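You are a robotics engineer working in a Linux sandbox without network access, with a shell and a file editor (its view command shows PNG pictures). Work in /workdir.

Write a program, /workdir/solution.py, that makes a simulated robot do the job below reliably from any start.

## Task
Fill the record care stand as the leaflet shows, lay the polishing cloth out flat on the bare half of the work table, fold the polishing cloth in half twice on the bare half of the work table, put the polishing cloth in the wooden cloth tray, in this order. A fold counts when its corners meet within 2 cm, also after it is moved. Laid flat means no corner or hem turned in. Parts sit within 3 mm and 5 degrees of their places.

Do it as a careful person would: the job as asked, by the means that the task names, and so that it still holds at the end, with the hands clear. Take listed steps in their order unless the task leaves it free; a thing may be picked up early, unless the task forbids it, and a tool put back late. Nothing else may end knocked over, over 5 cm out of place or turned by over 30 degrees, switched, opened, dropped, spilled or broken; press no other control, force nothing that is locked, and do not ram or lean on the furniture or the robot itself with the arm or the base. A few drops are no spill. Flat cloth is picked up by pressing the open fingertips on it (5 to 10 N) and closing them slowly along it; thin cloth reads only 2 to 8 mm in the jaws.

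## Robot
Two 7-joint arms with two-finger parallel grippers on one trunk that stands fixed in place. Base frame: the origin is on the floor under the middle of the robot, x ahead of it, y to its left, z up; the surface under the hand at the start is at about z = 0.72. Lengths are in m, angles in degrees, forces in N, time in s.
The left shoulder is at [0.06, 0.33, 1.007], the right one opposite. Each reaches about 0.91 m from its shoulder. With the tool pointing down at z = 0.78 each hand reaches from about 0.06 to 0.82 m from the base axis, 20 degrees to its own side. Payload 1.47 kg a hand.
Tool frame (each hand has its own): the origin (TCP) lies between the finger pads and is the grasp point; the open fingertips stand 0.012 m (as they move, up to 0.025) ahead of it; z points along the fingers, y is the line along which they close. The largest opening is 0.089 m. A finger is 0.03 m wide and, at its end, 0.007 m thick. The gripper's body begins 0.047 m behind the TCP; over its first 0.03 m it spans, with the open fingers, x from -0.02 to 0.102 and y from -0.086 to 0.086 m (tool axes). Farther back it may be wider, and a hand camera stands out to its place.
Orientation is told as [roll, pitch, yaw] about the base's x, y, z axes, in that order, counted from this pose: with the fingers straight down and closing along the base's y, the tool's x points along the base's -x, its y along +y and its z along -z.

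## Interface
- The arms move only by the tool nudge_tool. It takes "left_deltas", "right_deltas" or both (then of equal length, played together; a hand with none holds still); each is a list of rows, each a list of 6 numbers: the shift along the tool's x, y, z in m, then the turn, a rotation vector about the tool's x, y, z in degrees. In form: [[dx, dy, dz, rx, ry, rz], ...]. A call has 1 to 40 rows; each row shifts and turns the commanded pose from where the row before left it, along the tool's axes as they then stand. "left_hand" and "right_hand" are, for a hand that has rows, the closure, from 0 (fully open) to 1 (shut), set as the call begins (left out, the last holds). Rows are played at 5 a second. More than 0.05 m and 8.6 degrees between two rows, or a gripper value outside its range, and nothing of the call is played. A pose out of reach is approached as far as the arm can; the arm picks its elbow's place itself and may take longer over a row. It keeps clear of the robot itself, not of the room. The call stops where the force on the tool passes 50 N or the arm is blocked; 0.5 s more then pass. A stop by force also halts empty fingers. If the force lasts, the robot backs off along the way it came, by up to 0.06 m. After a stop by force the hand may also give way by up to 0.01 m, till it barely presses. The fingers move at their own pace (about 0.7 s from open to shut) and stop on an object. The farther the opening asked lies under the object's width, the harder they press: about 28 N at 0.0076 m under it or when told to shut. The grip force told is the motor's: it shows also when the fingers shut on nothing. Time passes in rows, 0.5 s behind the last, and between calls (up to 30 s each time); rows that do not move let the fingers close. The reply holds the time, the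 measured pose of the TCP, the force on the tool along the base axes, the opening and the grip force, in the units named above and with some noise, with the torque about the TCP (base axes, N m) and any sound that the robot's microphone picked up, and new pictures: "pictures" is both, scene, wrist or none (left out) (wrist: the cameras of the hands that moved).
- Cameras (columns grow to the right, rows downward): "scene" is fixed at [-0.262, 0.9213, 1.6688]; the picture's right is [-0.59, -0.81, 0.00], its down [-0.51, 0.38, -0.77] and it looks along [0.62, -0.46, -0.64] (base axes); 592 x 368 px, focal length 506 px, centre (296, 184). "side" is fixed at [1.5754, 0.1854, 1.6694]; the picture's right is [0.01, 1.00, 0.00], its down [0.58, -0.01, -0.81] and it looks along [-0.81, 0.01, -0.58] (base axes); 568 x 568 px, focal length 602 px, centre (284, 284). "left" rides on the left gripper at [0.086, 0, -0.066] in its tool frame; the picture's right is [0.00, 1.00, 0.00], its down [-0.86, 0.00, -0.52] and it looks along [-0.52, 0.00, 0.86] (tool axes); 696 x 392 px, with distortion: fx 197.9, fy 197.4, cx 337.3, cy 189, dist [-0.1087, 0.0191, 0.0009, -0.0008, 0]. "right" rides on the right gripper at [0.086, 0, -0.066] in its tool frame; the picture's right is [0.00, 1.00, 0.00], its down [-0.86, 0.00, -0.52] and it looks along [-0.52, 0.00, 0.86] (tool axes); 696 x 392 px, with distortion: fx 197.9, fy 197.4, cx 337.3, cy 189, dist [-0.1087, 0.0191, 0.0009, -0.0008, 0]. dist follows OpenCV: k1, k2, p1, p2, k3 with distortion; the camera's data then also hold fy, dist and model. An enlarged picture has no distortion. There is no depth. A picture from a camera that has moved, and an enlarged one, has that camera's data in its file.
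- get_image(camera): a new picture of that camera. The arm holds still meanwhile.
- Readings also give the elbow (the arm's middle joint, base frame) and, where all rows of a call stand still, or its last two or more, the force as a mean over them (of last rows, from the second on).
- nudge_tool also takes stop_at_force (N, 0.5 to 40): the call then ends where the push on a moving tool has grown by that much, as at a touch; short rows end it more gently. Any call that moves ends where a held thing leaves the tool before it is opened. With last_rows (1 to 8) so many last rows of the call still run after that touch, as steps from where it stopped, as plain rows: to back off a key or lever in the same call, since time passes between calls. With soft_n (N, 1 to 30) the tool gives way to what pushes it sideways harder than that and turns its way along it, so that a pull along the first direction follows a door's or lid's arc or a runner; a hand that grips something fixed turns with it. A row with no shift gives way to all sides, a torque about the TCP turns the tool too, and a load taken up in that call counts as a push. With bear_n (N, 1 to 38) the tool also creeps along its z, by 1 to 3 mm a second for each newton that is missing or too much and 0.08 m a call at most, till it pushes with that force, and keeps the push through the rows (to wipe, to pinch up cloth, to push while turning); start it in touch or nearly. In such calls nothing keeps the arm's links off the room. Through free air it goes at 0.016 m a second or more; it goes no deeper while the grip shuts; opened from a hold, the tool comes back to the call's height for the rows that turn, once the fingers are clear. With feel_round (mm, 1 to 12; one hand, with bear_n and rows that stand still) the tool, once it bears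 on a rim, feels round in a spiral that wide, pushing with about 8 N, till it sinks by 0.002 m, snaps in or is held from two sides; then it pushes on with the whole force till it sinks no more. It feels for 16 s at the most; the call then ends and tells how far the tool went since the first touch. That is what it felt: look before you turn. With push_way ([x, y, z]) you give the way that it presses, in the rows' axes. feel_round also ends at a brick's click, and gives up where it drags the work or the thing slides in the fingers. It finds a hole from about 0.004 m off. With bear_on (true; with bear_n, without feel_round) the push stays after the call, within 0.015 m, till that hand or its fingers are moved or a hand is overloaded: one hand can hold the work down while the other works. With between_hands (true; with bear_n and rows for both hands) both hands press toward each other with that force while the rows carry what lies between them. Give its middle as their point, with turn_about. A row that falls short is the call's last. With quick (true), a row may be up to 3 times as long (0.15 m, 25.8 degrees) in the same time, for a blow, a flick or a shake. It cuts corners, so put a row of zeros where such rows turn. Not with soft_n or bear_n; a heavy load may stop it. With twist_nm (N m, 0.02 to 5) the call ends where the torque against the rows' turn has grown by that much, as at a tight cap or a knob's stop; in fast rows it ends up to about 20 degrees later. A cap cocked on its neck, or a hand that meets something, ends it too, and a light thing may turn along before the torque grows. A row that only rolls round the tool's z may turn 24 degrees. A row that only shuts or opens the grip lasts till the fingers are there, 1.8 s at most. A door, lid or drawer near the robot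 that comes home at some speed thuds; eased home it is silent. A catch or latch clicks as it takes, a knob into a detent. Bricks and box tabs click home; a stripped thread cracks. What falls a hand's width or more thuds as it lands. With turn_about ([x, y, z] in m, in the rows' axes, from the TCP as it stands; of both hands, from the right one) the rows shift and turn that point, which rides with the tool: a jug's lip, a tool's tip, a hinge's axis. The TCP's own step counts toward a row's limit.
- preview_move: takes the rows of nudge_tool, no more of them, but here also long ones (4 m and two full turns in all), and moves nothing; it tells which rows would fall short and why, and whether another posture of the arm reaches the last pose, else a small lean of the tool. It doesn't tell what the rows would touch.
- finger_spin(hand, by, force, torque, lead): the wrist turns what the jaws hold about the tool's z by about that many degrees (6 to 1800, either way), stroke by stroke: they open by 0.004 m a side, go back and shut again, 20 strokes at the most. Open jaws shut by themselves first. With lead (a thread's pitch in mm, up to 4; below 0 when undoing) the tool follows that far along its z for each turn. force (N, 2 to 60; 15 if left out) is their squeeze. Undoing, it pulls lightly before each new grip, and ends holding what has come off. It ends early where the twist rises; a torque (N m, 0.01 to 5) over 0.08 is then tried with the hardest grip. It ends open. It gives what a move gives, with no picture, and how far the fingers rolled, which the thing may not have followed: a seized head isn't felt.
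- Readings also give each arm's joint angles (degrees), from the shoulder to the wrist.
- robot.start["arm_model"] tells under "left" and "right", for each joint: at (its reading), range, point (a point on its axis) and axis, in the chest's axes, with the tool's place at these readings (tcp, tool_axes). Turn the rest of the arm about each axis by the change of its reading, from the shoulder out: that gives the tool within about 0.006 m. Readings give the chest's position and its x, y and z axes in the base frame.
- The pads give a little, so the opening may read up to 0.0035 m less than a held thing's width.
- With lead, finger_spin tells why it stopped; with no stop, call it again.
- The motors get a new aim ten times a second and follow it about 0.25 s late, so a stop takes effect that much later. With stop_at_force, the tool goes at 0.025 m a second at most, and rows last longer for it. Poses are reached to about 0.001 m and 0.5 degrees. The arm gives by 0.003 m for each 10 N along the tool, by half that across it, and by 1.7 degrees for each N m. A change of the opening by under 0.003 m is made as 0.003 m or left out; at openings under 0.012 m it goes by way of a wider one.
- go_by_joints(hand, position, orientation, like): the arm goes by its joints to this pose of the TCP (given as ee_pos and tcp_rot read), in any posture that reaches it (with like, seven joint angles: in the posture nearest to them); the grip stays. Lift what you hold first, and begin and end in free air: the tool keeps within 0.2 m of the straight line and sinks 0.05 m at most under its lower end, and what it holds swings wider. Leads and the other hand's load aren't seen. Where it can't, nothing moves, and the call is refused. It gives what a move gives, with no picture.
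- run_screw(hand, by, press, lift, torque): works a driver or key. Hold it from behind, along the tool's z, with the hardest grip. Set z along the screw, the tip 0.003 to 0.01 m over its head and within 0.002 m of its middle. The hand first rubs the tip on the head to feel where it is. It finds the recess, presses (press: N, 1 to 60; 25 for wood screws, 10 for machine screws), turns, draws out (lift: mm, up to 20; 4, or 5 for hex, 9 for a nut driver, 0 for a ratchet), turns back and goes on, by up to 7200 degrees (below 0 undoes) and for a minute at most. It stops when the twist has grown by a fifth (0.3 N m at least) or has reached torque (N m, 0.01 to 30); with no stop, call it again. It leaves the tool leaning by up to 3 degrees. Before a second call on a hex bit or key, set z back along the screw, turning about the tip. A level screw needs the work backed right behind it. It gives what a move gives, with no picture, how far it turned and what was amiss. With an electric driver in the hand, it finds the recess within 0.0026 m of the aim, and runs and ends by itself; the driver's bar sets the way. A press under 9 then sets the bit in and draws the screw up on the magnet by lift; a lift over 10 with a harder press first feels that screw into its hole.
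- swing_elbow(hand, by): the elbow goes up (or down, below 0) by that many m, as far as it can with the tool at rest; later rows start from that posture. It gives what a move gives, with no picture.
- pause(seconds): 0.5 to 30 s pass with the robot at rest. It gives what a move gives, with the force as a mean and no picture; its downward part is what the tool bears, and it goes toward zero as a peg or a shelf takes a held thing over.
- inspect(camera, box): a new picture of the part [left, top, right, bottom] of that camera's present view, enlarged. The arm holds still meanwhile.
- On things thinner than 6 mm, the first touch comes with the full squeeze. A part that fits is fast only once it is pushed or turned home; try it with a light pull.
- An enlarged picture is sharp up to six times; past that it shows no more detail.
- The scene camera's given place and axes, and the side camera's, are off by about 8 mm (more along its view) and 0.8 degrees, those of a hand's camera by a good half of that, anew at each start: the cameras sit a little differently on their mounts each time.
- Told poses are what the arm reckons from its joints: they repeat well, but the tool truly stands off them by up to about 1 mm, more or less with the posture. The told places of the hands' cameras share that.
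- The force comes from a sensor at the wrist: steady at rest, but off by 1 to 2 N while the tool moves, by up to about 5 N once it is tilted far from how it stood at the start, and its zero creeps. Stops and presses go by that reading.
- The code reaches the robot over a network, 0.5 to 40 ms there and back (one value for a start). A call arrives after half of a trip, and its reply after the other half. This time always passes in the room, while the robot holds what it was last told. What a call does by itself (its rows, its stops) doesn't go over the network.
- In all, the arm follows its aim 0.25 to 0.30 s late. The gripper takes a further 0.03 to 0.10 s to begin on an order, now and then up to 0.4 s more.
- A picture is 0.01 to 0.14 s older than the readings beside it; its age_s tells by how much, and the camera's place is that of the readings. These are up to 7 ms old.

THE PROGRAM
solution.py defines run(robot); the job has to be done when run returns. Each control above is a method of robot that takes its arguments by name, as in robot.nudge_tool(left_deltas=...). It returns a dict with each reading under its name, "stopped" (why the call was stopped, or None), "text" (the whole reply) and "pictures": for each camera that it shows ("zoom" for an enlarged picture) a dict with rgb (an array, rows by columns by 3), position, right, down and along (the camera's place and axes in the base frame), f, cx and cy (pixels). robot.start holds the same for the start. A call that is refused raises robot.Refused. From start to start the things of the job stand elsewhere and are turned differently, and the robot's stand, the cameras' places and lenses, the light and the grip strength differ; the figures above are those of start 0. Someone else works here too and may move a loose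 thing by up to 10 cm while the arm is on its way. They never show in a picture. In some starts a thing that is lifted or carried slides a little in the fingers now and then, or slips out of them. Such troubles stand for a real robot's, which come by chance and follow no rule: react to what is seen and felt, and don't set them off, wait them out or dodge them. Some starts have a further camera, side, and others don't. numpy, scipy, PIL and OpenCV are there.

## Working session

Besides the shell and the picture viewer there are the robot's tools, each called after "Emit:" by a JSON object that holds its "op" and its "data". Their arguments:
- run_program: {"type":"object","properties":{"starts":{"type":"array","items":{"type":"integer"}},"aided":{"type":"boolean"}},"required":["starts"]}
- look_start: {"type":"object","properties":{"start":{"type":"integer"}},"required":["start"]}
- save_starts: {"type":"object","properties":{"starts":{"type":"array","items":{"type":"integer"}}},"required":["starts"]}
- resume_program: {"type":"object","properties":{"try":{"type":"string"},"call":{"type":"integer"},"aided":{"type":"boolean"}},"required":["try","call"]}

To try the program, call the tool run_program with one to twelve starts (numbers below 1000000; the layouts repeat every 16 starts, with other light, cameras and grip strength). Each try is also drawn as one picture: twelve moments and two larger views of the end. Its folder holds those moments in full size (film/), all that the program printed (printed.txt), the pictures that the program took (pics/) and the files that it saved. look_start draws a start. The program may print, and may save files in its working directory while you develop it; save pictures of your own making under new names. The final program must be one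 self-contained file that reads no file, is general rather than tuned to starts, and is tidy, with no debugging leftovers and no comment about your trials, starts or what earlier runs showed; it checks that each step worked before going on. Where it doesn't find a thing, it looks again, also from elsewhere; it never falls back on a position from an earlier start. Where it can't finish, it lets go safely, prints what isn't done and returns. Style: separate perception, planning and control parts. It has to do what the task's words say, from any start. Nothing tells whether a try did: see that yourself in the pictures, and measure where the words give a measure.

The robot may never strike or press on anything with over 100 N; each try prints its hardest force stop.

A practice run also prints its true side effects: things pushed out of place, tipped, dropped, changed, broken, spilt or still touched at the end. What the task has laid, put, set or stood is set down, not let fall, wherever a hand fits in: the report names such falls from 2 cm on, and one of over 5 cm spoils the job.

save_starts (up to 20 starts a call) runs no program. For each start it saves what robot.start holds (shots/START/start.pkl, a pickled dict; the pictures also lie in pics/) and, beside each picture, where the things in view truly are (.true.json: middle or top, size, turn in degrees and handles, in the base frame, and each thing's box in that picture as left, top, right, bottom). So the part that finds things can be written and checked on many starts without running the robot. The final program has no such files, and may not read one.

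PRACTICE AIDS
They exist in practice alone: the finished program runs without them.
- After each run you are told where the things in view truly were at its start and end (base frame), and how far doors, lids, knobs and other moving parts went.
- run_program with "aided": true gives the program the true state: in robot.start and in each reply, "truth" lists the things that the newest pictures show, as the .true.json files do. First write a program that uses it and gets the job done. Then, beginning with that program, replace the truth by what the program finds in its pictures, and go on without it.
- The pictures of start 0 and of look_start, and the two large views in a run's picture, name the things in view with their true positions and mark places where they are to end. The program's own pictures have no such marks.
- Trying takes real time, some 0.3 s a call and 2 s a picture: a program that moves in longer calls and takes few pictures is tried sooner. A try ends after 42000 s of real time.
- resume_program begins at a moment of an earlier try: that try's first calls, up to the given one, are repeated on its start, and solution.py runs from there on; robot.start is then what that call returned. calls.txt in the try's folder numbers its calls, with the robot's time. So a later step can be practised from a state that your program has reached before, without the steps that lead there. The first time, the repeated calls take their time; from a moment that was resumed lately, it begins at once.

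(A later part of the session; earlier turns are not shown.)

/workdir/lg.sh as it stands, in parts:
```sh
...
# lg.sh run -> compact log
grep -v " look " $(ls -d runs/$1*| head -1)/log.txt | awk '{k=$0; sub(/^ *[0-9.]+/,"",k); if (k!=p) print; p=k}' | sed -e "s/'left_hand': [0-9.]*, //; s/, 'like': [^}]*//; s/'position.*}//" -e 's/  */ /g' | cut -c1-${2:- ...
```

```bash
cd /workdir && cat dbg.py xp.py xq.py e1.py e2.py build.py
```

```text
# ---- development logging (not part of the final file) ----
import time as _time, pickle as _pickle, traceback as _tb
np.set_printoptions(precision=1, suppress=True, linewidth=200)
_T0 = _time.time(); _LOG = []; _N = [0]; _RIG = [None]; _TRUTH = {}; _LAST = ['']
def log(*a):
    with open('log.txt', 'a') as f: print('%5.1f' % (_RIG[0].readings['time'] if _RIG[0] else 0), *a, file=f)
def _draw(view, bs, name):
    im = view.rgb[..., ::-1].astype(np.uint8).copy()
    for b in bs:
        m = EdgeMatches(view, b, [o for o in bs if o is not b], 0.001)
        for u, w in zip(view.project(b.world(m.points)), m.weights): cv2.circle(im, tuple(int(x) for x in np.round(u)), 1, (0, 255, 0) if w > .3 else (255, 0, 255), -1)
    cv2.imwrite('d%03d_%s.png' % (_N[0], name), im)
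_call = Rig.call
def _logged(self, control, **a):
    if __import__('os').path.exists('/workdir/STOPFILE') or __import__('os').path.exists('STOPFILE'): raise RuntimeError('stopped by hand')
    _RIG[0] = self; r = _call(self, control, **a); _N[0] += 1
    t = r.get('truth')
    if t: _TRUTH.update({x['name']: x for x in (t['things'] if isinstance(t, dict) else t)})
    if control == 'inspect':
        _pickle.dump((r['pictures']['zoom'], a['camera'], self.cameras[a['camera']].mount, self.cameras[a['camera']].gains, {s: (self.pose(s).at, self.pose(s).axes, self.gap(s)) for s in SIDES}, dict(_TRUTH)), open('v%03d.pkl' % _N[0], 'wb'))
        log('#%d look' % _N[0], a['camera'])
    else:
        sides = [s for s in SIDES if s + '_deltas' in a or a.get('hand') == s]
        log('#%d' % _N[0], control[:5], len(a.get('left_deltas') or a.get('right_deltas') or []), {k: (round(v, 2) if isinstance(v, float) else v) for k, v in a.items() if 'deltas' not in k and k != 'push_way'} or '',
            *['%s %s %s gap %.1f g%.0f F%s' % (s[0], self.pose(s).at * 1000, np.array(self.readings[s + '_tcp_rot']), self.gap(s) * 1000, self.readings[s + '_grip_force'], self.force(s)) for s in sides], ('STOP ' + r['stopped'][:60]) if r.get('stopped') else '')
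        _LAST[0] = r.get('text', '')
        if 'feel_round' in a or 'sound' in r and r['sound']: log('   ', r['text'][:300].replace('\n', ' '), r.get('sound'))
    return r
Rig.call = _logged
_move = Rig.move
def _moved(self, *a, **k):
    r = _move(self, *a, **k)
    if r and 'fell short' in r: log('   SHORT', _LAST[0][:260].replace('\n', ' '), self.readings['left_joint angles'], self.readings['right_joint angles'])
    return r
Rig.move = _moved
def _wrap(cls, name, after=None):
    f = getattr(cls, name)
    def g(self, *a, **k):
        name in ('recheck', 'search') or log('>', name, *[x.name for x in a if isinstance(x, Part)])
        try: r = f(self, *a, **k)
        except Setback as e: log('< SETBACK', name, e); raise
        if after: after(self, r, *a)
        return r
    setattr(cls, name, g)
def _err(name, body):
    t = _TRUTH.get(name)
    return (body.middle - t['centre']) * 1000 if t else None
def _after_stand(self, r):
    log('mount', self.rig.cameras['left'].mount * 1000, 'stand', _err('record care stand', self.stand), round(self.stand.yaw, 2))
_wrap(StandWork, 'find_stand', _after_stand)
for _n in ('find_part', 'pick', 'insert', 'put_in', 'back_off'): _wrap(StandWork, _n)
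_wrap(StandWork, 'recheck', lambda self, r, part, body, *a: log('  recheck', None if r is None else ((r.at - body.at) * 1000, _err(part.name, r))))
_wrap(StandWork, 'search', lambda self, r, parts, views: log('  search', [p.name.split()[-1] + ':' + ('seated' if p in self.seated else str(_err(p.name, self.loose[p])) if p in self.loose else 'LOST') for p in parts]))
_ns = StandWork.note_slide
def _note_slide(self, view):
    load = self.load; was = load.as_seen; e = self.seat(load.part).put(self.rig.pose(self.side).carrying(was)); seen, merit = self.seen_in_hand(view, e, self.things())
    _ns(self, view)
    log('  slide', 'TAKEN' if load.as_seen is not was else '', (seen.at - was.at) * 1000, was.turn_to(seen), 'ev0 %.2f unmoved %.2f fit %.2f' % (load.merit, evidence(view, e, self.things()), merit), 'stand ev %.2f' % evidence(view, fit(self.stand, view, [e, *self.other_parts()]), [e, *self.other_parts()]))
StandWork.note_slide = _note_slide
for _n in ('draw_out', 'spread_by', 'lay_by_near_hem', 'comb_out', 'pull_in', 'smooth', 'fold_first', 'fold_second', 'shift', 'put_away'):
    if hasattr(ClothWork, _n): _wrap(ClothWork, _n)
_run = run
def run(robot):
    try: _run(robot)
    except Exception: log(_tb.format_exc()); print(_tb.format_exc()[-200:])
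    log('done real %.0f' % (_time.time() - _T0))
# ---- experiment helpers (dev only) ----
import os as _os, pickle as _pk, re as _re
START = int(_re.search(r'start(\d+)', _os.getcwd()).group(1))
_init = Rig.__init__
def _init2(self, robot):
    f = '/workdir/cache/lens%d.pkl' % START
    if 'scene' in robot.start.get('pictures', {}) and 'left' in robot.start['pictures']:
        _pk.dump(robot.start['pictures'], open(f, 'wb'))
    else:
        robot.start['pictures'] = _pk.load(open(f, 'rb')) if _os.path.exists(f) else _pk.load(open('/workdir/shots/%d/start.pkl' % START, 'rb'))['pictures']
    _init(self, robot)
    _RIG[0] = self
    t = robot.start.get('truth')
    if t: _TRUTH.update({x['name']: x for x in (t['things'] if isinstance(t, dict) else t)})
Rig.__init__ = _init2
def true_corners():
    c = _TRUTH['polishing cloth']; k = np.array(c['own_corners'])
    0 and log('  TRUE corners', (k * 1000).round().astype(int).tolist(), 'open', c['lies_open'], 'top', c['top_z'], 'sides', np.linalg.norm(k - np.roll(k, 1, 0), axis=1) * 1000)
    return k
def snap(rig, cam, pts, name):
    v = rig.look(cam, pts); im = v.rgb[..., ::-1].astype(np.uint8).copy()
    if 'polishing cloth' in _TRUTH:
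        for i, u in enumerate(v.project(true_corners())):
            u = tuple(int(x) for x in np.clip(u, -999, 9999)); cv2.circle(im, u, 3, (0, 0, 255), 1); cv2.putText(im, str(i), (u[0] + 4, u[1] - 4), 0, .4, (255, 0, 0), 1)
    cv2.imwrite('s%03d_%s.png' % (_N[0], name), im); return v
def P(x, y, z, roll=0, pitch=0, yaw=0): return Pose([x, y, z], tool_axes(roll, pitch, yaw))
def overhead(rig, c, name, side='left', h=0.36, half=0.19):
    c = at_height(c, TABLE_Z); goal = look_pose(side, c + [-0.12, 0, h], c, 40); now = rig.pose(side)
    up = Pose(at_height(now.at, max(now.at[2], 0.9)), now.axes)
    rig.move({side: [up, *between(side, up, goal)]}); return snap(rig, side, around(c, half), name)
def xpose(s, x, y, z, pitch=0, yaw=90):
    return within_reach(s, Pose([x, y, max(z, 0.745)], turned([0, np.radians(pitch), 0]) @ tool_axes(0, 0, yaw * SIDES[s])))
def pinch(rig, goals, gap=0.055, bear=7):
    S = list(goals)
    up = {s: Pose(at_height(rig.pose(s).at, max(rig.pose(s).at[2], 0.82)), rig.pose(s).axes) for s in S}
    rig.move({s: [up[s], Pose(at_height(g.at, 0.82), g.axes), Pose(at_height(g.at, 0.76), g.axes)] for s, g in goals.items()}, gaps=dict.fromkeys(S, gap), rest=0)
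    rig.move({s: [Pose(at_height(g.at, 0.7425), g.axes)] for s, g in goals.items()}, 0.05, rest=1)
    rig.hold(S, 2, bear_n=bear); rig.hold(S, 2, 0.0, bear_n=bear)
    if max(rig.gap(s) for s in S) > 0.003: rig.hold(S, 2, 0.0, bear_n=3)
def park_right(rig): 
    now = rig.pose('right'); rig.move({'right': [Pose(at_height(now.at, max(now.at[2], 0.85)), now.axes), P(0.42, -0.25, 0.95, yaw=-70)]})
def touch(rig, goals, gap=0.02, bear=5):
    S = list(goals)
    up = {s: Pose(at_height(rig.pose(s).at, max(rig.pose(s).at[2], 0.80)), rig.pose(s).axes) for s in S}
    rig.move({s: [up[s], Pose(at_height(g.at, 0.80), g.axes), Pose(at_height(g.at, 0.765), g.axes)] for s, g in goals.items()}, gaps=dict.fromkeys(S, gap), rest=0)
    rig.move({s: [Pose(at_height(g.at, 0.7212 + fingertip_reach(gap)), g.axes)] for s, g in goals.items()}, 0.05, rest=1)
    rig.hold(S, 2, bear_n=bear)
def shift(rig, sides, d, speed=0.06, **k):
    return rig.move({s: [rig.pose(s).shifted(np.array(d))] for s in sides}, speed, **k)
def sidepose(s, q, theta=42, psi=0):
    axes = turned([np.radians(-SIDES[s] * theta), 0, 0]) @ tool_axes(0, 0, -SIDES[s] * psi)
    return Pose(np.array(q) - 0.024 * axes[:, 2], axes)
def side_posture(rig, s, pose):
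    rpy = Rotation.from_matrix(pose.axes @ FINGERS_DOWN).as_euler('xyz', degrees=True)
    rig.call('go_by_joints', hand=s, position=[float(x) for x in pose.at], orientation=[float(x) for x in rpy], like=[0, 5, 0, 135, 50, 60, 130])
    log(rig.readings[s + '_joint angles'])
def flat_axes(s, el, az, roll):
    k = SIDES[s]; return about_up(k * (90 - az)) @ turned([np.radians(-k * (90 - el)), 0, 0]) @ tool_axes(0, 0, 180 + k * roll)
def flatpose(s, q, el, az, roll, gap=0.0):
    """q: middle of the lower pad's tip line"""
    axes = flat_axes(s, el, az, roll); n = SIDES[s] * axes[:, 1]
    return Pose(np.array(q) + n * gap / 2 - fingertip_reach(gap) * axes[:, 2], axes)
def posture(rig, s, pose, like):
    rpy = Rotation.from_matrix(pose.axes @ FINGERS_DOWN).as_euler('xyz', degrees=True)
    rig.call('go_by_joints', hand=s, position=[float(x) for x in pose.at], orientation=[float(x) for x in rpy], like=like)
    log(rig.readings[s + '_joint angles'])
RUN = int(_re.search(r'runs/(\d+)', _os.getcwd()).group(1))
# ---- cloth experiment helpers (dev only) ----
def dev_bench(rig, fresh=True):
    f = '/workdir/cache/bench%d.pkl' % START
    if fresh:
        rig.move({"right": [RESTING['right']]})
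        rig.take_posture("left", *PARKED["left"])
        sw = StandWork(rig); sw.search = lambda *a: True; sw.find_stand()
        b = Bench(rig, sw.board); b.survey()
        _pk.dump((b.board.at, b.board.axes, b.frame.at, b.frame.axes, b.tray.at, b.tray.axes, b.width, rig.cameras['left'].mount, rig.cameras['left'].gains), open(f, 'wb'))
        t = _TRUTH.get('wooden cloth tray') or _TRUTH.get('tray')
        log('bench', (b.frame.at - b.board.at) * 1000, round(heading(b.frame.axes[:, 0]), 2), 'w %.3f' % b.width, 'tray', t and ((b.tray.at - (t.get('top') or t['centre'])) * 1000, b.tray.yaw - t['yaw'] - 90))
    else:
        d = _pk.load(open(f, 'rb')); b = Bench(rig, Body(BOARD, d[0], d[1])); b.frame = Pose(d[2], d[3]); b.tray = Body(TRAY, d[4], d[5]); b.width = d[6]
        rig.cameras['left'].mount, rig.cameras['left'].gains = d[7:9]
    _BENCH[0] = b
    return b
_BENCH = [None]
_sv = Bench.survey
def _sv2(b):
    _sv(b); _BENCH[0] = b; rig = b.rig
    _pk.dump((b.board.at, b.board.axes, b.frame.at, b.frame.axes, b.tray.at, b.tray.axes, b.width, rig.cameras['left'].mount, rig.cameras['left'].gains), open('/workdir/cache/bench%d.pkl' % START, 'wb'))
    log('  bench', b.frame.at * 1000, round(heading(b.frame.axes[:, 0]), 2), 'w %.3f' % b.width)
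Bench.survey = _sv2
def tc():
    c = _TRUTH.get('polishing cloth')
    if not c: return None
    k = _BENCH[0].frame.local(np.array(c['own_corners']))
    log('  TRUE', (k * 1000).round().astype(int).tolist(), 'open', c['lies_open'], 'top %.0f' % (c['top_z'] * 1000 - 720), 'sides', (np.linalg.norm(k - np.roll(k, 1, 0), axis=1) * 1000).round(), 'MEET %.0f' % (1000 * np.linalg.norm(k[:, None] - k, axis=2).max()))
    return k
def planpic(view, o, name, polys=(), dots=()):
    im = o.plan.of(view, view.rgb)[..., ::-1].astype(np.uint8)[::-1, ::-1].copy(); n = len(im) - 1
    U = lambda p: tuple(n - int(round(x)) for x in ((np.asarray(p) - o.middle - o.plan.cells[0, 0]) / o.plan.step)[1::-1])
    for p in o.points[::4]: cv2.circle(im, U(p), 0, (255, 0, 255), -1)
    for poly in polys: cv2.polylines(im, [np.array([U(p) for p in poly])], True, (0, 0, 255), 1)
    for p in dots: cv2.drawMarker(im, U(p), (255, 255, 0), cv2.MARKER_CROSS, 9)
    k = tc()
    for i, p in enumerate([] if k is None else k): cv2.circle(im, U(p), 3, (255, 0, 0), 1); cv2.putText(im, str(i), (U(p)[0] + 4, U(p)[1] - 4), 0, .45, (255, 0, 0), 1)
    cv2.imwrite('s%03d_%s.png' % (_N[0], name), im[170:-180, 120:-120])
_VIEW = [None]
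_oi = Outline.__init__
def _oi2(self, views, *a, **k): _oi(self, views, *a, **k); self.view = views[0]
Outline.__init__ = _oi2
def _report(self, o):
    size = SIZES[self.folds]; sq = fit_oblong(o, size, self.crease if self.folds else 0)
    cs = sq.world(CORNERS * [*size, 0] / 2); sg = side_gaps(o, sq, size) * 1000
    extra = ('faults', faults(o, sq) * 1000, 'hems', [int(bool(open_hem(o, e))) for e in (180, 0)]) if not self.folds else ('excess', -(np.median(sg[:2], axis=1) + np.median(sg[2:], axis=1)))
    log('  SEEN f%d area %.2f' % (self.folds, o.area / CLOTH_SIDE ** 2), sq.at[:2] * 1000, '%.1f' % heading(sq.axes[:, 0]), 'sides', sg.min(1).round(), sg.max(1).round(), 'corners', (o.gap(cs) * 1000).round(), *extra)
    planpic(o.view, o, 'state', [cs])
_dis = Outline.disagreement
def _dis2(self, view, *a):
    r = _dis(self, view, *a); log('  DISAGREE %.1f cm2' % (r * 1e4)); return r
Outline.disagreement = _dis2
ClothWork.report = _report
def _note(self, o, g):
    h = open_hem(o, 180); log('  NOTE area %.2f' % (o.area / CLOTH_SIDE ** 2), 'hem', h and round(h[1] * 1000), 'grip', g and (g.at[:2] * 1000, round(heading(g.axes[:, 0]))))
    planpic(o.view, o, 'kite', [g.world([[-.023, 0, 0], [.023, 0, 0]])] if g else [])
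ClothWork.note = _note

def state(c, size, name, height=0.004):
    o = c.observe(height=height); f = fit_oblong(o, size); sg = side_gaps(o, f, size) * 1000
    log('  SEEN', name, 'area %.2f' % (o.area / CLOTH_SIDE ** 2), f.at[:2] * 1000, '%.1f' % heading(f.axes[:, 0]), 'sides', sg.min(1), sg.max(1))
    planpic(o.view, o, name, [f.world(CORNERS * [*size, 0] / 2)]); k = _BENCH[0].frame.local(np.array(_TRUTH['polishing cloth']['own_corners'])); log('  MEET %.0f' % (1000 * np.linalg.norm(k[:, None] - k, axis=2).max())); return f
def peek(rig, name):
    b = _BENCH[0]; snap(rig, 'side' if 'side' in rig.lenses else 'scene', b.frame.world([[x, y, z] for x in (0.05, 0.3) for y in ((-0.13, 0.13) if name == 'hang' else (-0.45, -0.05)) for z in (0, .17 if name == 'hang' else .05)]), name)
    tc()
def _peek(self, name):
    log('  GAPS', name, [round(self.rig.gap(s) * 1000, 1) for s in BOTH])
    if name in ('pinched', 'taken'): jaws(self.rig, name, ['left' if name == 'pinched' else 'right'])
ClothWork.peek = _peek
def jaws(rig, name, sides=BOTH):
    for s in sides: snap(rig, s, rig.pose(s).world([[x, y, z] for x in (0, 0.03) for y in (-0.05, 0.05) for z in (-0.015, 0.07)]), name + '_' + s)
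    tc()
def zoomat(rig, cam, p, half, name):
    b = _BENCH[0]; snap(rig, cam, b.frame.world(np.array(p) + half * np.array([[x, y, z] for x in (-1, 1) for y in (-1, 1) for z in (0, .5)])), name)
def closeup(rig, side, p, yaw, name, half=0.035, back=0.12, h=0.12):
    b = _BENCH[0]; eye = b.frame.world(np.array(p) - back * about_up(yaw)[:, 0] + UP * h); ax = tool_axes(0, -25, heading(b.frame.axes[:, 0]) + yaw)
    b.travel({side: within_reach(side, Pose(eye - ax @ HAND_CAMERA.at, ax))}, 0.06, {side: 0.0}); zoomat(rig, side, p, half, name)
def take(c, d, opening, force, roll):
    b, rig = c.bench, c.rig
    packet = Pose([0.1528, -0.1032, 0], about_up(-90.9)); way = packet.axes[:, 0]
    pose = pinch_pose("right", b.frame.world(packet.world([HALF / 2 - d + opening / 2, 0, 0.002])), heading(b.frame.axes @ way), opening, 30)
    hinge = np.cross(UP, b.frame.axes @ way); tip = fingertips(pose, opening); R = turned(hinge * np.radians(roll))
    pose = Pose(tip + R @ (pose.at - tip), R @ pose.axes)
    b.move({'right': [pose.shifted(UP * 0.008), pose.shifted(UP * 0.003)]}, 0.05, {'right': opening})
    b.bear(['right'], force); b.holding.add('right'); jaws(rig, 'bear', ['right'])
    rig.hold(['right'], 2, opening - 0.012, bear_n=force); jaws(rig, 'half', ['right'])
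    rig.hold(['right'], 2, 0.0, bear_n=force); jaws(rig, 'shut', ['right']); log('  GAPS', rig.gap('right') * 1000, b.tip('right') * 1000)
    tray = b.tray_lane(); rim, end = -TRAY_ROOM / 2, HALF - TRAY_ROOM / 2 + 0.012
    c.carry({"right": [b.tip("right") + 0.012 * way + UP * 0.025, *tray.world([[rim - 0.015, 0, 0.045], [rim + 0.03, 0, 0.045]])]}, 0.08)
    c.peek('rim'); jaws(rig, 'rim', ['right'])
    c.carry({"right": tray.world([[0, 0, 0.03], [end, 0, 0.018], [end + 0.003, 0, 0.012]])}, 0.08); log('  GAPS', rig.gap('right') * 1000, b.tip('right') * 1000)
    b.let_go(['right'], 0.024); c.peek('end')
def run(robot):
    rig = Rig(robot); b = dev_bench(rig, False); c = ClothWork(rig, b)
    take(c, *{80: (0.028, 0.037, 5, 4), 81: (0.018, 0.032, 5, 4)}[RUN])
_tns = ClothWork.take_next_step
_fl = ClothWork.flatten
def _fl2(self, o, s):
    if self.rig.readings['time'] > 400: raise Unfinished('dev time cap')
    return _fl(self, o, s)
ClothWork.flatten = _fl2
def run(robot):
    rig = Rig(robot); b = dev_bench(rig, True); c = ClothWork(rig, b)
    try: c.finish(); log('FINISHED')
    except Unfinished as e: log('UNFINISHED', e)
    b.rest(*BOTH); tc()
import glob,sys
# build.py final | build.py [extra files...]
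parts=[open(f).read().strip('\n') for f in sorted(glob.glob('/workdir/src/*.py'))]
text='\n\n\n'.join(parts)+'\n'
if sys.argv[1:]!=['final']:
    for f in sys.argv[1:]: text+='\n\n'+open(f).read()
    text+=open('/workdir/dbg.py').read()
open('/workdir/solution.py','w').write(text); compile(text,'solution.py','exec'); print(len(text.splitlines()),'lines')
```

```bash
cd /workdir && for s in 29 3; do echo == $s; grep -n "fold_second" runs/083_start$s/log.txt | head -2; awk '/> fold_second/{f=1} f{print} /SEEN f2/{if(f){getline; print; exit}}' runs/083_start$s/log.txt | cut -c1-260 | head -48; done; cat pick.py
```

```text
== 29
142:224.7 > fold_second
224.7 > fold_second
233.4 #117 nudge 40 {'left_hand': 0.48, 'right_hand': 0.48} l [491.1 133.3 790.5] [  0.   -0.1 -87.4] gap 45.6 g0 F[ 0.2 -0.3  0. ] r [ 495.2 -127.9  778.5] [ 0.1  0.1 92.5] gap 46.1 g0 F[0.2 0.1 0.4] 
234.2 #118 nudge 1  l [491.1 133.2 790.9] [  0.   -0.1 -87.4] gap 45.6 g0 F[ 0.  -0.3  0.1] r [ 494.9 -127.5  778.9] [ 0.   0.  92.6] gap 46.1 g0 F[0.5 0.2 0.4] 
234.2 #119 look left
234.2   DISAGREE 0.0 cm2
236.5 #120 nudge 8  l [490.6  60.6 785.7] [  0.   -0.1 -87.4] gap 45.6 g0 F[ 0.2 -0.2  0.2] r [496.  -54.9 773. ] [ 0.1  0.  92.6] gap 46.1 g0 F[ 0.2 -0.1  0.2] 
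238.3 #121 nudge 6  l [489.5  61.1 759.9] [  0.2   0.2 -87. ] gap 45.6 g0 F[ 0.  -0.2  0.1] r [496.2 -54.7 747.1] [ 0.1  0.  93.1] gap 46.1 g0 F[0.1 0.  0.4] 
239.3 #122 nudge 2 {'bear_n': 10} r [497.5 -54.5 744.7] [ 0.1 -0.2 93.1] gap 46.7 g2 F[-2.1 -0.1 11.6] 
240.5 #123 nudge 3 {'bear_n': 10} r [498.  -54.5 745.1] [ 0.2  0.  93. ] gap 45.6 g1 F[-0.1  0.5  9.3] 
241.9 #124 nudge 3 {'right_hand': 0.57, 'bear_n': 10} r [498.9 -54.4 746. ] [-0.1 -0.2 92.9] gap 34.3 g2 F[ 1.   0.1 10.3] 
243.0 #125 nudge 3 {'right_hand': 0.66, 'bear_n': 10} r [498.8 -54.3 746.5] [ 0.2 -0.4 92.8] gap 28.1 g1 F[-0.2 -0.1 10.8] 
244.2 #126 nudge 3 {'right_hand': 0.75, 'bear_n': 10} r [498.3 -54.3 746.6] [ 0.2 -0.2 92.7] gap 20.1 g0 F[ 0.1  0.  10.7] 
245.4 #127 nudge 3 {'right_hand': 1.0, 'bear_n': 10} r [498.6 -54.4 746.2] [ 0.2  0.1 92.9] gap 2.7 g4 F[ 1.1 -0.4  8.7] 
245.4   GAPS ridge [45.6, 2.7]
247.2 #128 nudge 6 {'left_hand': 0.28} l [493.7  60.9 760.4] [ -0.2  -0.1 -87.5] gap 63.6 g0 F[ 0.1 -0.3 -0.1] r [496.3 -55.6 762.6] [ 0.6  0.2 93. ] gap 2.7 g3 F[ 0.4 -0.1  0.1] 
249.0 #129 nudge 6  l [493.4  60.8 743.4] [  0.2   0.2 -87. ] gap 63.6 g0 F[ 0.1 -0.2  0. ] 
250.0 #130 nudge 2 {'bear_n': 6} l [493.8  60.5 742.2] [  0.2   0.1 -87. ] gap 64.4 g1 F[-0.9  0.4  6.6] 
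251.1 #131 nudge 3 {'bear_n': 6} l [494.1  60.5 742.2] [ -0.1   0.1 -87. ] gap 63.9 g1 F[-0.3  0.4  5.2] 
252.3 #132 nudge 3 {'left_hand': 0.37, 'bear_n': 6} l [494.9  59.8 744.2] [  0.2  -0.1 -87. ] gap 54.1 g2 F[0.2 0.2 7. ] 
253.5 #133 nudge 3 {'left_hand': 0.46, 'bear_n': 6} l [494.7  59.9 745.4] [ -0.2  -0.1 -87.1] gap 46.4 g0 F[ 0.  -1.7  5.6] 
254.7 #134 nudge 3 {'left_hand': 0.55, 'bear_n': 6} l [495.3  60.1 746.4] [  0.1  -0.3 -87.1] gap 36.7 g1 F[ 0.6 -0.3  6.2] 
256.1 #135 nudge 3 {'left_hand': 0.64, 'bear_n': 6} l [495.   59.7 746.9] [  0.1   0.  -87.2] gap 29.2 g2 F[-0.3 -0.6  6.3] 
257.5 #136 nudge 3 {'left_hand': 0.73, 'bear_n': 6} l [494.3  59.7 747.1] [  0.    0.3 -87.2] gap 20.7 g1 F[-0.1 -0.5  6.1] 
259.0 #137 nudge 3 {'left_hand': 1.0, 'bear_n': 6} l [493.9  60.1 747.1] [ -0.1   0.1 -87.4] gap 11.6 g28 F[ 0.6 -1.   4.8] 
259.0   GAPS pinched [11.6, 2.7]
259.0 #138 look left
259.0   TRUE [[40, 32, 7], [296, 30, 17], [302, 41, 1], [43, 29, 6]] open 0.44 top 32 sides [  4. 256.  20. 259.] MEET 262
263.1 #139 nudge 17  l [279.   60.6 891.5] [  0.    0.1 -89.8] gap 11.6 g28 F[ 0.1 -0.1  0.1] r [278.9 -54.2 910.9] [ 0.  -0.2 89.8] gap 2.7 g3 F[ 0.5 -0.2 -0.1] 
263.1   GAPS hang [11.6, 2.7]
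267.1 #140 nudge 17  l [471.6  58.5 750.4] [  0.   -0.1 -90.3] gap 11.6 g28 F[-1.3 -0.4  5.9] r [469.5 -56.  764.9] [ 0.  -0.2 89.9] gap 2.7 g3 F[ 0.2 -0.1  0.2] 
269.1 #141 nudge 2 {'left_hand': 0.8, 'right_hand': 0.8} l [472.3  58.5 751.6] [  0.   -0.1 -90.2] gap 17.7 g0 F[ 0.2 -0.3  0.1] r [469.5 -56.  764.8] [ 0.  -0.2 89.8] gap 17.7 g0 F[ 0.3 -0.1  0.2] 
271.1 #142 nudge 7  l [468.7  58.9 813.9] [  0.   -0.1 -90.2] gap 17.7 g0 F[ 0.4 -0.3 -0.2] r [470.7 -56.3 817.5] [-0.3  0.2 89.8] gap 17.7 g0 F[ 0.5 -0.2 -0.1] 
273.1 #143 nudge 7  l [470.7 141.5 854.9] [  0.    0.  -90.2] gap 17.7 g0 F[ 0.3 -0.3 -0.2] r [ 469.3 -138.6  854.9] [ 0.4  0.1 89.9] gap 17.7 g0 F[ 0.5 -0.1  0.2] 
280.5 #144 nudge 34  r [ 359.3 -359.6 1050.6] [  0.4  -0.1 -50.2] gap 17.7 g0 F[ 0.4 -0.1  0. ] 
289.1 #145 nudge 40 {'left_hand': 1.0} l [ 479.5   44.1 1078.6] [ 0.1 -2.9  0. ] gap 0.0 g22 F[ 0.4 -0.1 -0.1] 
289.1 #146 look left
289.1   SEEN f2 area 0.30 [ 88.5 -42.3] -0.7 sides [-32. -30.  -4.  -2.] [3. 3. 2. 2.] corners [-12.   8.   3.   3.] excess [18.1 17.9]
289.1   TRUE [[13, 37, 1], [27, 30, 1], [-28, -62, -28], [-37, -63, -15]] open 0.31 top 24 sides [113.  16. 112.  16.] MEET 115
== 3
149:233.6 > fold_second
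233.6 > fold_second
242.3 #124 nudge 40 {'left_hand': 0.48, 'right_hand': 0.48} l [642.4 219.  790.2] [  0.    0.1 -88. ] gap 46.1 g0 F[0.2 0.1 0.5] r [647.2 -44.6 775.2] [ 0.3  0.4 92. ] gap 46.1 g0 F[0.5 0.  0.1] 
243.0 #125 nudge 1  l [642.5 218.9 790.8] [  0.    0.1 -88. ] gap 46.1 g0 F[0.  0.2 0.6] r [647.  -44.6 775.5] [ 0.3  0.4 92. ] gap 46.1 g0 F[0.1 0.2 0. ] 
243.0 #126 look left
243.0   DISAGREE 0.0 cm2
245.2 #127 nudge 8  l [643.6 145.6 786. ] [ -0.1   0.1 -87.6] gap 46.1 g0 F[0.2 0.3 0.5] r [647.9  29.5 773.3] [ 0.  -0.2 92. ] gap 46.1 g0 F[0.1 0.4 0.1] 
246.9 #128 nudge 6  l [643.8 145.6 759.6] [ -0.1   0.1 -87.6] gap 46.1 g0 F[0.3 0.1 0.5] r [647.5  30.1 747.2] [ 0.  -0.2 92.6] gap 46.1 g0 F[0.1 0.1 0.2] 
247.9 #129 nudge 2 {'bear_n': 10} r [648.6  31.1 744.9] [-0.1 -0.3 92.5] gap 46.4 g1 F[-0.9 -1.   7.3] 
249.0 #130 nudge 3 {'bear_n': 10} r [648.8  31.2 744.8] [ 0.   0.  92.5] gap 46.7 g2 F[-1.4 -0.8  9.8] 
250.1 #131 nudge 3 {'bear_n': 10} r [649.3  31.3 744.7] [ 0.2 -0.2 92.5] gap 46.7 g2 F[-1.6 -0.8  9.5] 
251.4 #132 nudge 3 {'right_hand': 0.57, 'bear_n': 10} r [650.9  31.6 746. ] [ 0.  -0.4 92.5] gap 37.8 g2 F[-0.1 -0.1 10.1] 
252.6 #133 nudge 3 {'right_hand': 0.66, 'bear_n': 10} r [650.3  31.9 746.6] [-0.1 -0.1 92.4] gap 28.2 g2 F[-0.8 -0.6 10.6] 
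253.9 #134 nudge 3 {'right_hand': 0.75, 'bear_n': 10} r [650.4  32.  746.9] [-0.1 -0.3 92.3] gap 18.2 g1 F[0.2 0.2 9.3] 
255.0 #135 nudge 3 {'right_hand': 1.0, 'bear_n': 10} r [650.   32.3 746.3] [-0.2 -0.1 92.5] gap 3.2 g28 F[-0.5  0.1 10.7] 
255.0   GAPS ridge [46.1, 3.2]
256.7 #136 nudge 6 {'left_hand': 0.28} l [645.3 146.6 760.1] [  0.    0.1 -88.1] gap 64.0 g0 F[0.3 0.3 0.5] r [648.1  28.  759.4] [ 0.5  0.1 92.1] gap 2.9 g28 F[0.  0.4 0.4] 
258.4 #137 nudge 6  l [645.9 146.2 744.3] [  0.   -0.4 -87.6] gap 64.0 g0 F[0.2 0.4 0.6] 
259.4 #138 nudge 2 {'bear_n': 6} l [646.7 145.9 741.7] [  0.1  -0.5 -87.6] gap 64.3 g1 F[-0.4  0.3  3.8] 
260.5 #139 nudge 3 {'left_hand': 0.37, 'bear_n': 6} l [647.4 145.5 743.5] [  0.1  -0.5 -87.5] gap 55.0 g2 F[-0.7  0.8  6.4] 
261.6 #140 nudge 3 {'left_hand': 0.46, 'bear_n': 6} l [648.7 145.4 744.9] [ -0.1  -0.6 -87.5] gap 45.1 g2 F[0.7 0.1 6.7] 
262.7 #141 nudge 3 {'left_hand': 0.55, 'bear_n': 6} l [648.5 145.5 745.7] [ -0.1  -0.3 -87.5] gap 37.8 g1 F[1.1 0.  6.2] 
263.9 #142 nudge 3 {'left_hand': 0.64, 'bear_n': 6} l [648.4 145.6 746.3] [  0.2  -0.3 -87.5] gap 27.5 g0 F[1.3 0.  5.6] 
265.0 #143 nudge 3 {'left_hand': 0.73, 'bear_n': 6} l [648.3 145.7 746.5] [  0.   -0.4 -87.4] gap 22.1 g1 F[0.2 0.8 5.9] 
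267.5 #144 nudge 3 {'left_hand': 1.0, 'bear_n': 6} l [647.5 145.  746. ] [ -0.1  -0.1 -87.6] gap 2.9 g28 F[-1.3  0.8  6.2] 
267.5   GAPS pinched [2.9, 2.9]
267.5 #145 look left
267.5   TRUE [[54, 42, 1], [297, 39, 4], [313, 33, 1], [39, 29, 4]] open 0.44 top 32 sides [ 20. 243.  17. 274.] MEET 274
271.5 #146 nudge 17  l [429.3 146.2 892. ] [ -0.3  -0.3 -90.2] gap 2.9 g28 F[0.3 0.4 0.5] r [429.8  28.3 911.1] [ 0.4  0.  90. ] gap 2.9 g28 F[-0.1  0.4  0. ] 
271.5   GAPS hang [2.9, 2.9]
275.4 #147 nudge 17  l [620.2 145.5 749.3] [  0.2   0.  -90.2] gap 2.9 g28 F[-0.4  0.2  2.9] r [621.   28.9 766. ] [-0.4  0.  90. ] gap 3.2 g28 F[0.4 0.4 0.3] 
276.5 #148 nudge 2 {'left_hand': 0.8, 'right_hand': 0.8} l [620.3 145.5 748.4] [  0.2   0.  -90.2] gap 17.6 g0 F[0.5 0.6 0.9] r [621.   28.9 766. ] [-0.4  0.  90. ] gap 17.9 g0 F[0.1 0.2 0.2] 
278.4 #149 nudge 7  l [621.1 144.4 816.7] [ -0.1   0.4 -90.1] gap 17.9 g0 F[0.3 0.4 0.5] r [620.6  29.7 816.3] [ 0.1  0.1 90. ] gap 17.9 g0 F[-0.1  0.3  0.3] 
280.4 #150 nudge 7  l [620.9 228.  855.1] [  0.   -0.1 -90.2] gap 17.9 g0 F[0.1 0.2 0.3] r [620.3 -53.3 855.6] [ 0.1  0.1 90. ] gap 17.9 g0 F[0.1 0.3 0.3] 
287.7 #151 nudge 34  r [ 358.8 -359.9 1049.7] [  0.2   0.2 -50.2] gap 17.9 g0 F[0.3 0.3 0.5] 
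296.2 #152 nudge 40 {'left_hand': 1.0} l [ 629.7  128.3 1079.5] [-0.2 -3.2  0.2] gap 0.0 g23 F[0.  0.5 0.3] 
296.2 #153 look left
296.2   SEEN f2 area 0.27 [ 95.7 -41.6] -0.7 sides [-14.  -3.  -4.  -3.] [-4.  1. -1.  0.] corners [ 3.  3. -1.  3.] excess [11.4  3.6]
296.2   TRUE [[20, 39, 2], [24, 33, 1], [6, 24, 1], [4, 23, 6]] open 0.27 top 28 sides [23.  7. 20.  5.] MEET 23
import glob,cv2,numpy as np,sys
# pick.py RUN scale cols start:call ... -> v/a.png
run,k,cols=sys.argv[1],float(sys.argv[2]),int(sys.argv[3]); ims=[]
for a in sys.argv[4:]:
    s,cs=a.split(':')
    for c in cs.split(','):
        for f in sorted(glob.glob(f'runs/{run}_start{s}/s{c}_*.png')):
            i=cv2.imread(f); i=cv2.resize(i,(int(461*k),int(351*k)),interpolation=cv2.INTER_AREA); cv2.putText(i,s+f.split('/')[-1][:-4],(3,12),0,.4,(255,255,255),1); ims.append(i)
ims+=[0*ims[0]]*(-len(ims)%cols)
cv2.imwrite('v/a.png',np.vstack([np.hstack(ims[i:i+cols]) for i in range(0,len(ims),cols)]))
```

```bash
cd /workdir && for s in 1 3 13 18 25 29 30 32; do echo == $s; grep -E "^ *[0-9.]+ (> |#.*_hand': 1.0, .*bear_n|#.*_hand': 1.0, 'bear_n)" runs/083_start$s/log.txt | sed -E 's/\[[^]]*\] \[[^]]*\] //g; s/nudge.*\} //; s/F\[[^]]*\]//g; s/^ *[0-9.]+ //' | tr '\n' ' ' | cut -c1-900; echo; done
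```

```text
== 1
> find_stand > draw_out #30 r gap 2.4 g6   > spread_by #42 l gap 1.2 g2   > draw_out #65 r gap 7.6 g12   > spread_by #81 l gap 2.0 g10   > draw_out #110 r gap 10.4 g28   > spread_by #124 l gap 10.8 g28   > spread_by #142 l gap 2.4 g5   > spread_by #160 l gap 2.4 g4   > draw_out #190 r gap 2.4 g5   > spread_by #204 l gap 6.4 g11   > spread_by 

== 3
> find_stand > draw_out #33 r gap 1.9 g7   > spread_by #48 l gap 10.2 g25   > lay_by_near_hem #71 l gap 2.6 g6  r gap 2.6 g8   > fold_first #105 l gap 2.6 g5  r gap 1.9 g12   > shift > fold_second #135 r gap 3.2 g28   #144 l gap 2.9 g28   > draw_out #171 r gap 6.1 g16   

== 13
> find_stand > draw_out #30 r gap 1.6 g7   > spread_by #42 l gap 2.1 g4   > spread_by > draw_out #75 r gap 6.4 g11   > spread_by #89 l gap 8.0 g18   > spread_by #106 l gap 2.3 g6   > spread_by #122 l gap 3.7 g3   > draw_out #151 r gap 2.3 g5   > spread_by #166 l gap 3.9 g8   > lay_by_near_hem #189 l gap 2.8 g5  r gap 2.1 g24   > pull_in 

== 18
> find_stand > draw_out #31 r gap 2.0 g6   > spread_by #45 l gap 4.4 g4   > spread_by #64 l gap 0.0 g22   > draw_out #84 r gap 2.4 g4   > spread_by #96 l gap 2.8 g10   > spread_by #115 l gap 2.4 g3   > spread_by #131 l gap 2.8 g7   > draw_out #161 r gap 3.6 g4   > spread_by #173 l gap 3.6 g8   > spread_by #189 l gap 3.2 g4   > spread_by #206 l gap 2.4 g3   

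== 25
> find_stand > draw_out #31 r gap 2.0 g22   > spread_by #45 l gap 2.0 g8   > lay_by_near_hem #68 l gap 2.4 g7  r gap 2.4 g5   > pull_in > smooth > fold_first #131 l gap 2.4 g4  r gap 2.4 g5   > shift > fold_second #162 r gap 2.4 g6   #171 l gap 12.3 g20   > pull_in > draw_out #207 r gap 6.4 g9   

== 29
> find_stand > draw_out #30 r gap 3.2 g8   > spread_by #44 l gap 2.0 g25   > lay_by_near_hem #68 l gap 2.0 g24  r gap 2.0 g11   > fold_first #98 l gap 2.0 g25  r gap 2.0 g17   > shift > fold_second #127 r gap 2.7 g4   #137 l gap 11.6 g28   > pull_in > draw_out #170 r gap 2.7 g5   > spread_by #182 l gap 3.6 g28   > spread_by #198 l gap 2.4 g7   

== 30
> find_stand > draw_out #31 r gap 4.0 g10   > spread_by #45 l gap 2.1 g9   > lay_by_near_hem #69 l gap 2.5 g4  r gap 2.1 g7   > fold_first #100 l gap 6.8 g16  r gap 2.5 g6   > shift > fold_second #130 r gap 3.2 g5   #139 l gap 3.6 g4   > draw_out #165 r gap 7.2 g20   

== 32
> find_stand > draw_out #31 r gap 2.7 g5   > spread_by #43 l gap 3.3 g11   > lay_by_near_hem #66 l gap 2.1 g10  r gap 2.4 g8   > pull_in > smooth > fold_first #127 l gap 2.4 g6  r gap 2.1 g9   > shift > fold_second #158 r gap 3.9 g10   #170 l gap 3.6 g27   > shift > put_away #199 r gap 3.6 g27   
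```

```bash
cd /workdir && ls runs/083_start29/ | tr '\n' ' ' | cut -c1-900; python pick.py 083 0.9 3 29:138 25:171,172,170 3:145 30:140 32:167,168 ; ls runs/083_start{25,30,32}/s*pinched*
```

```text
calls.txt film film.png log.txt pics printed.txt s018_state.png s034_kite.png s052_kite.png s057_state.png s088_state.png s107_state.png s116_state.png s138_pinched_left.png s146_state.png s156_state.png s174_kite.png s190_kite.png s206_state.png solution.py v004.pkl v005.pkl v007.pkl v009.pkl v011.pkl v013.pkl v015.pkl v018.pkl v021.pkl v023.pkl v034.pkl v052.pkl v057.pkl v088.pkl v090.pkl v107.pkl v116.pkl v119.pkl v138.pkl v146.pkl v147.pkl v156.pkl v159.pkl v161.pkl v174.pkl v190.pkl v206.pkl 
runs/083_start25/s172_pinched_left.png
runs/083_start30/s140_pinched_left.png
runs/083_start32/s171_pinched_left.png
```

```bash
cd /workdir && python pick.py 083 0.9 3 29:138,146 25:172 3:145,153 32:171
```

```text
(no output)
```

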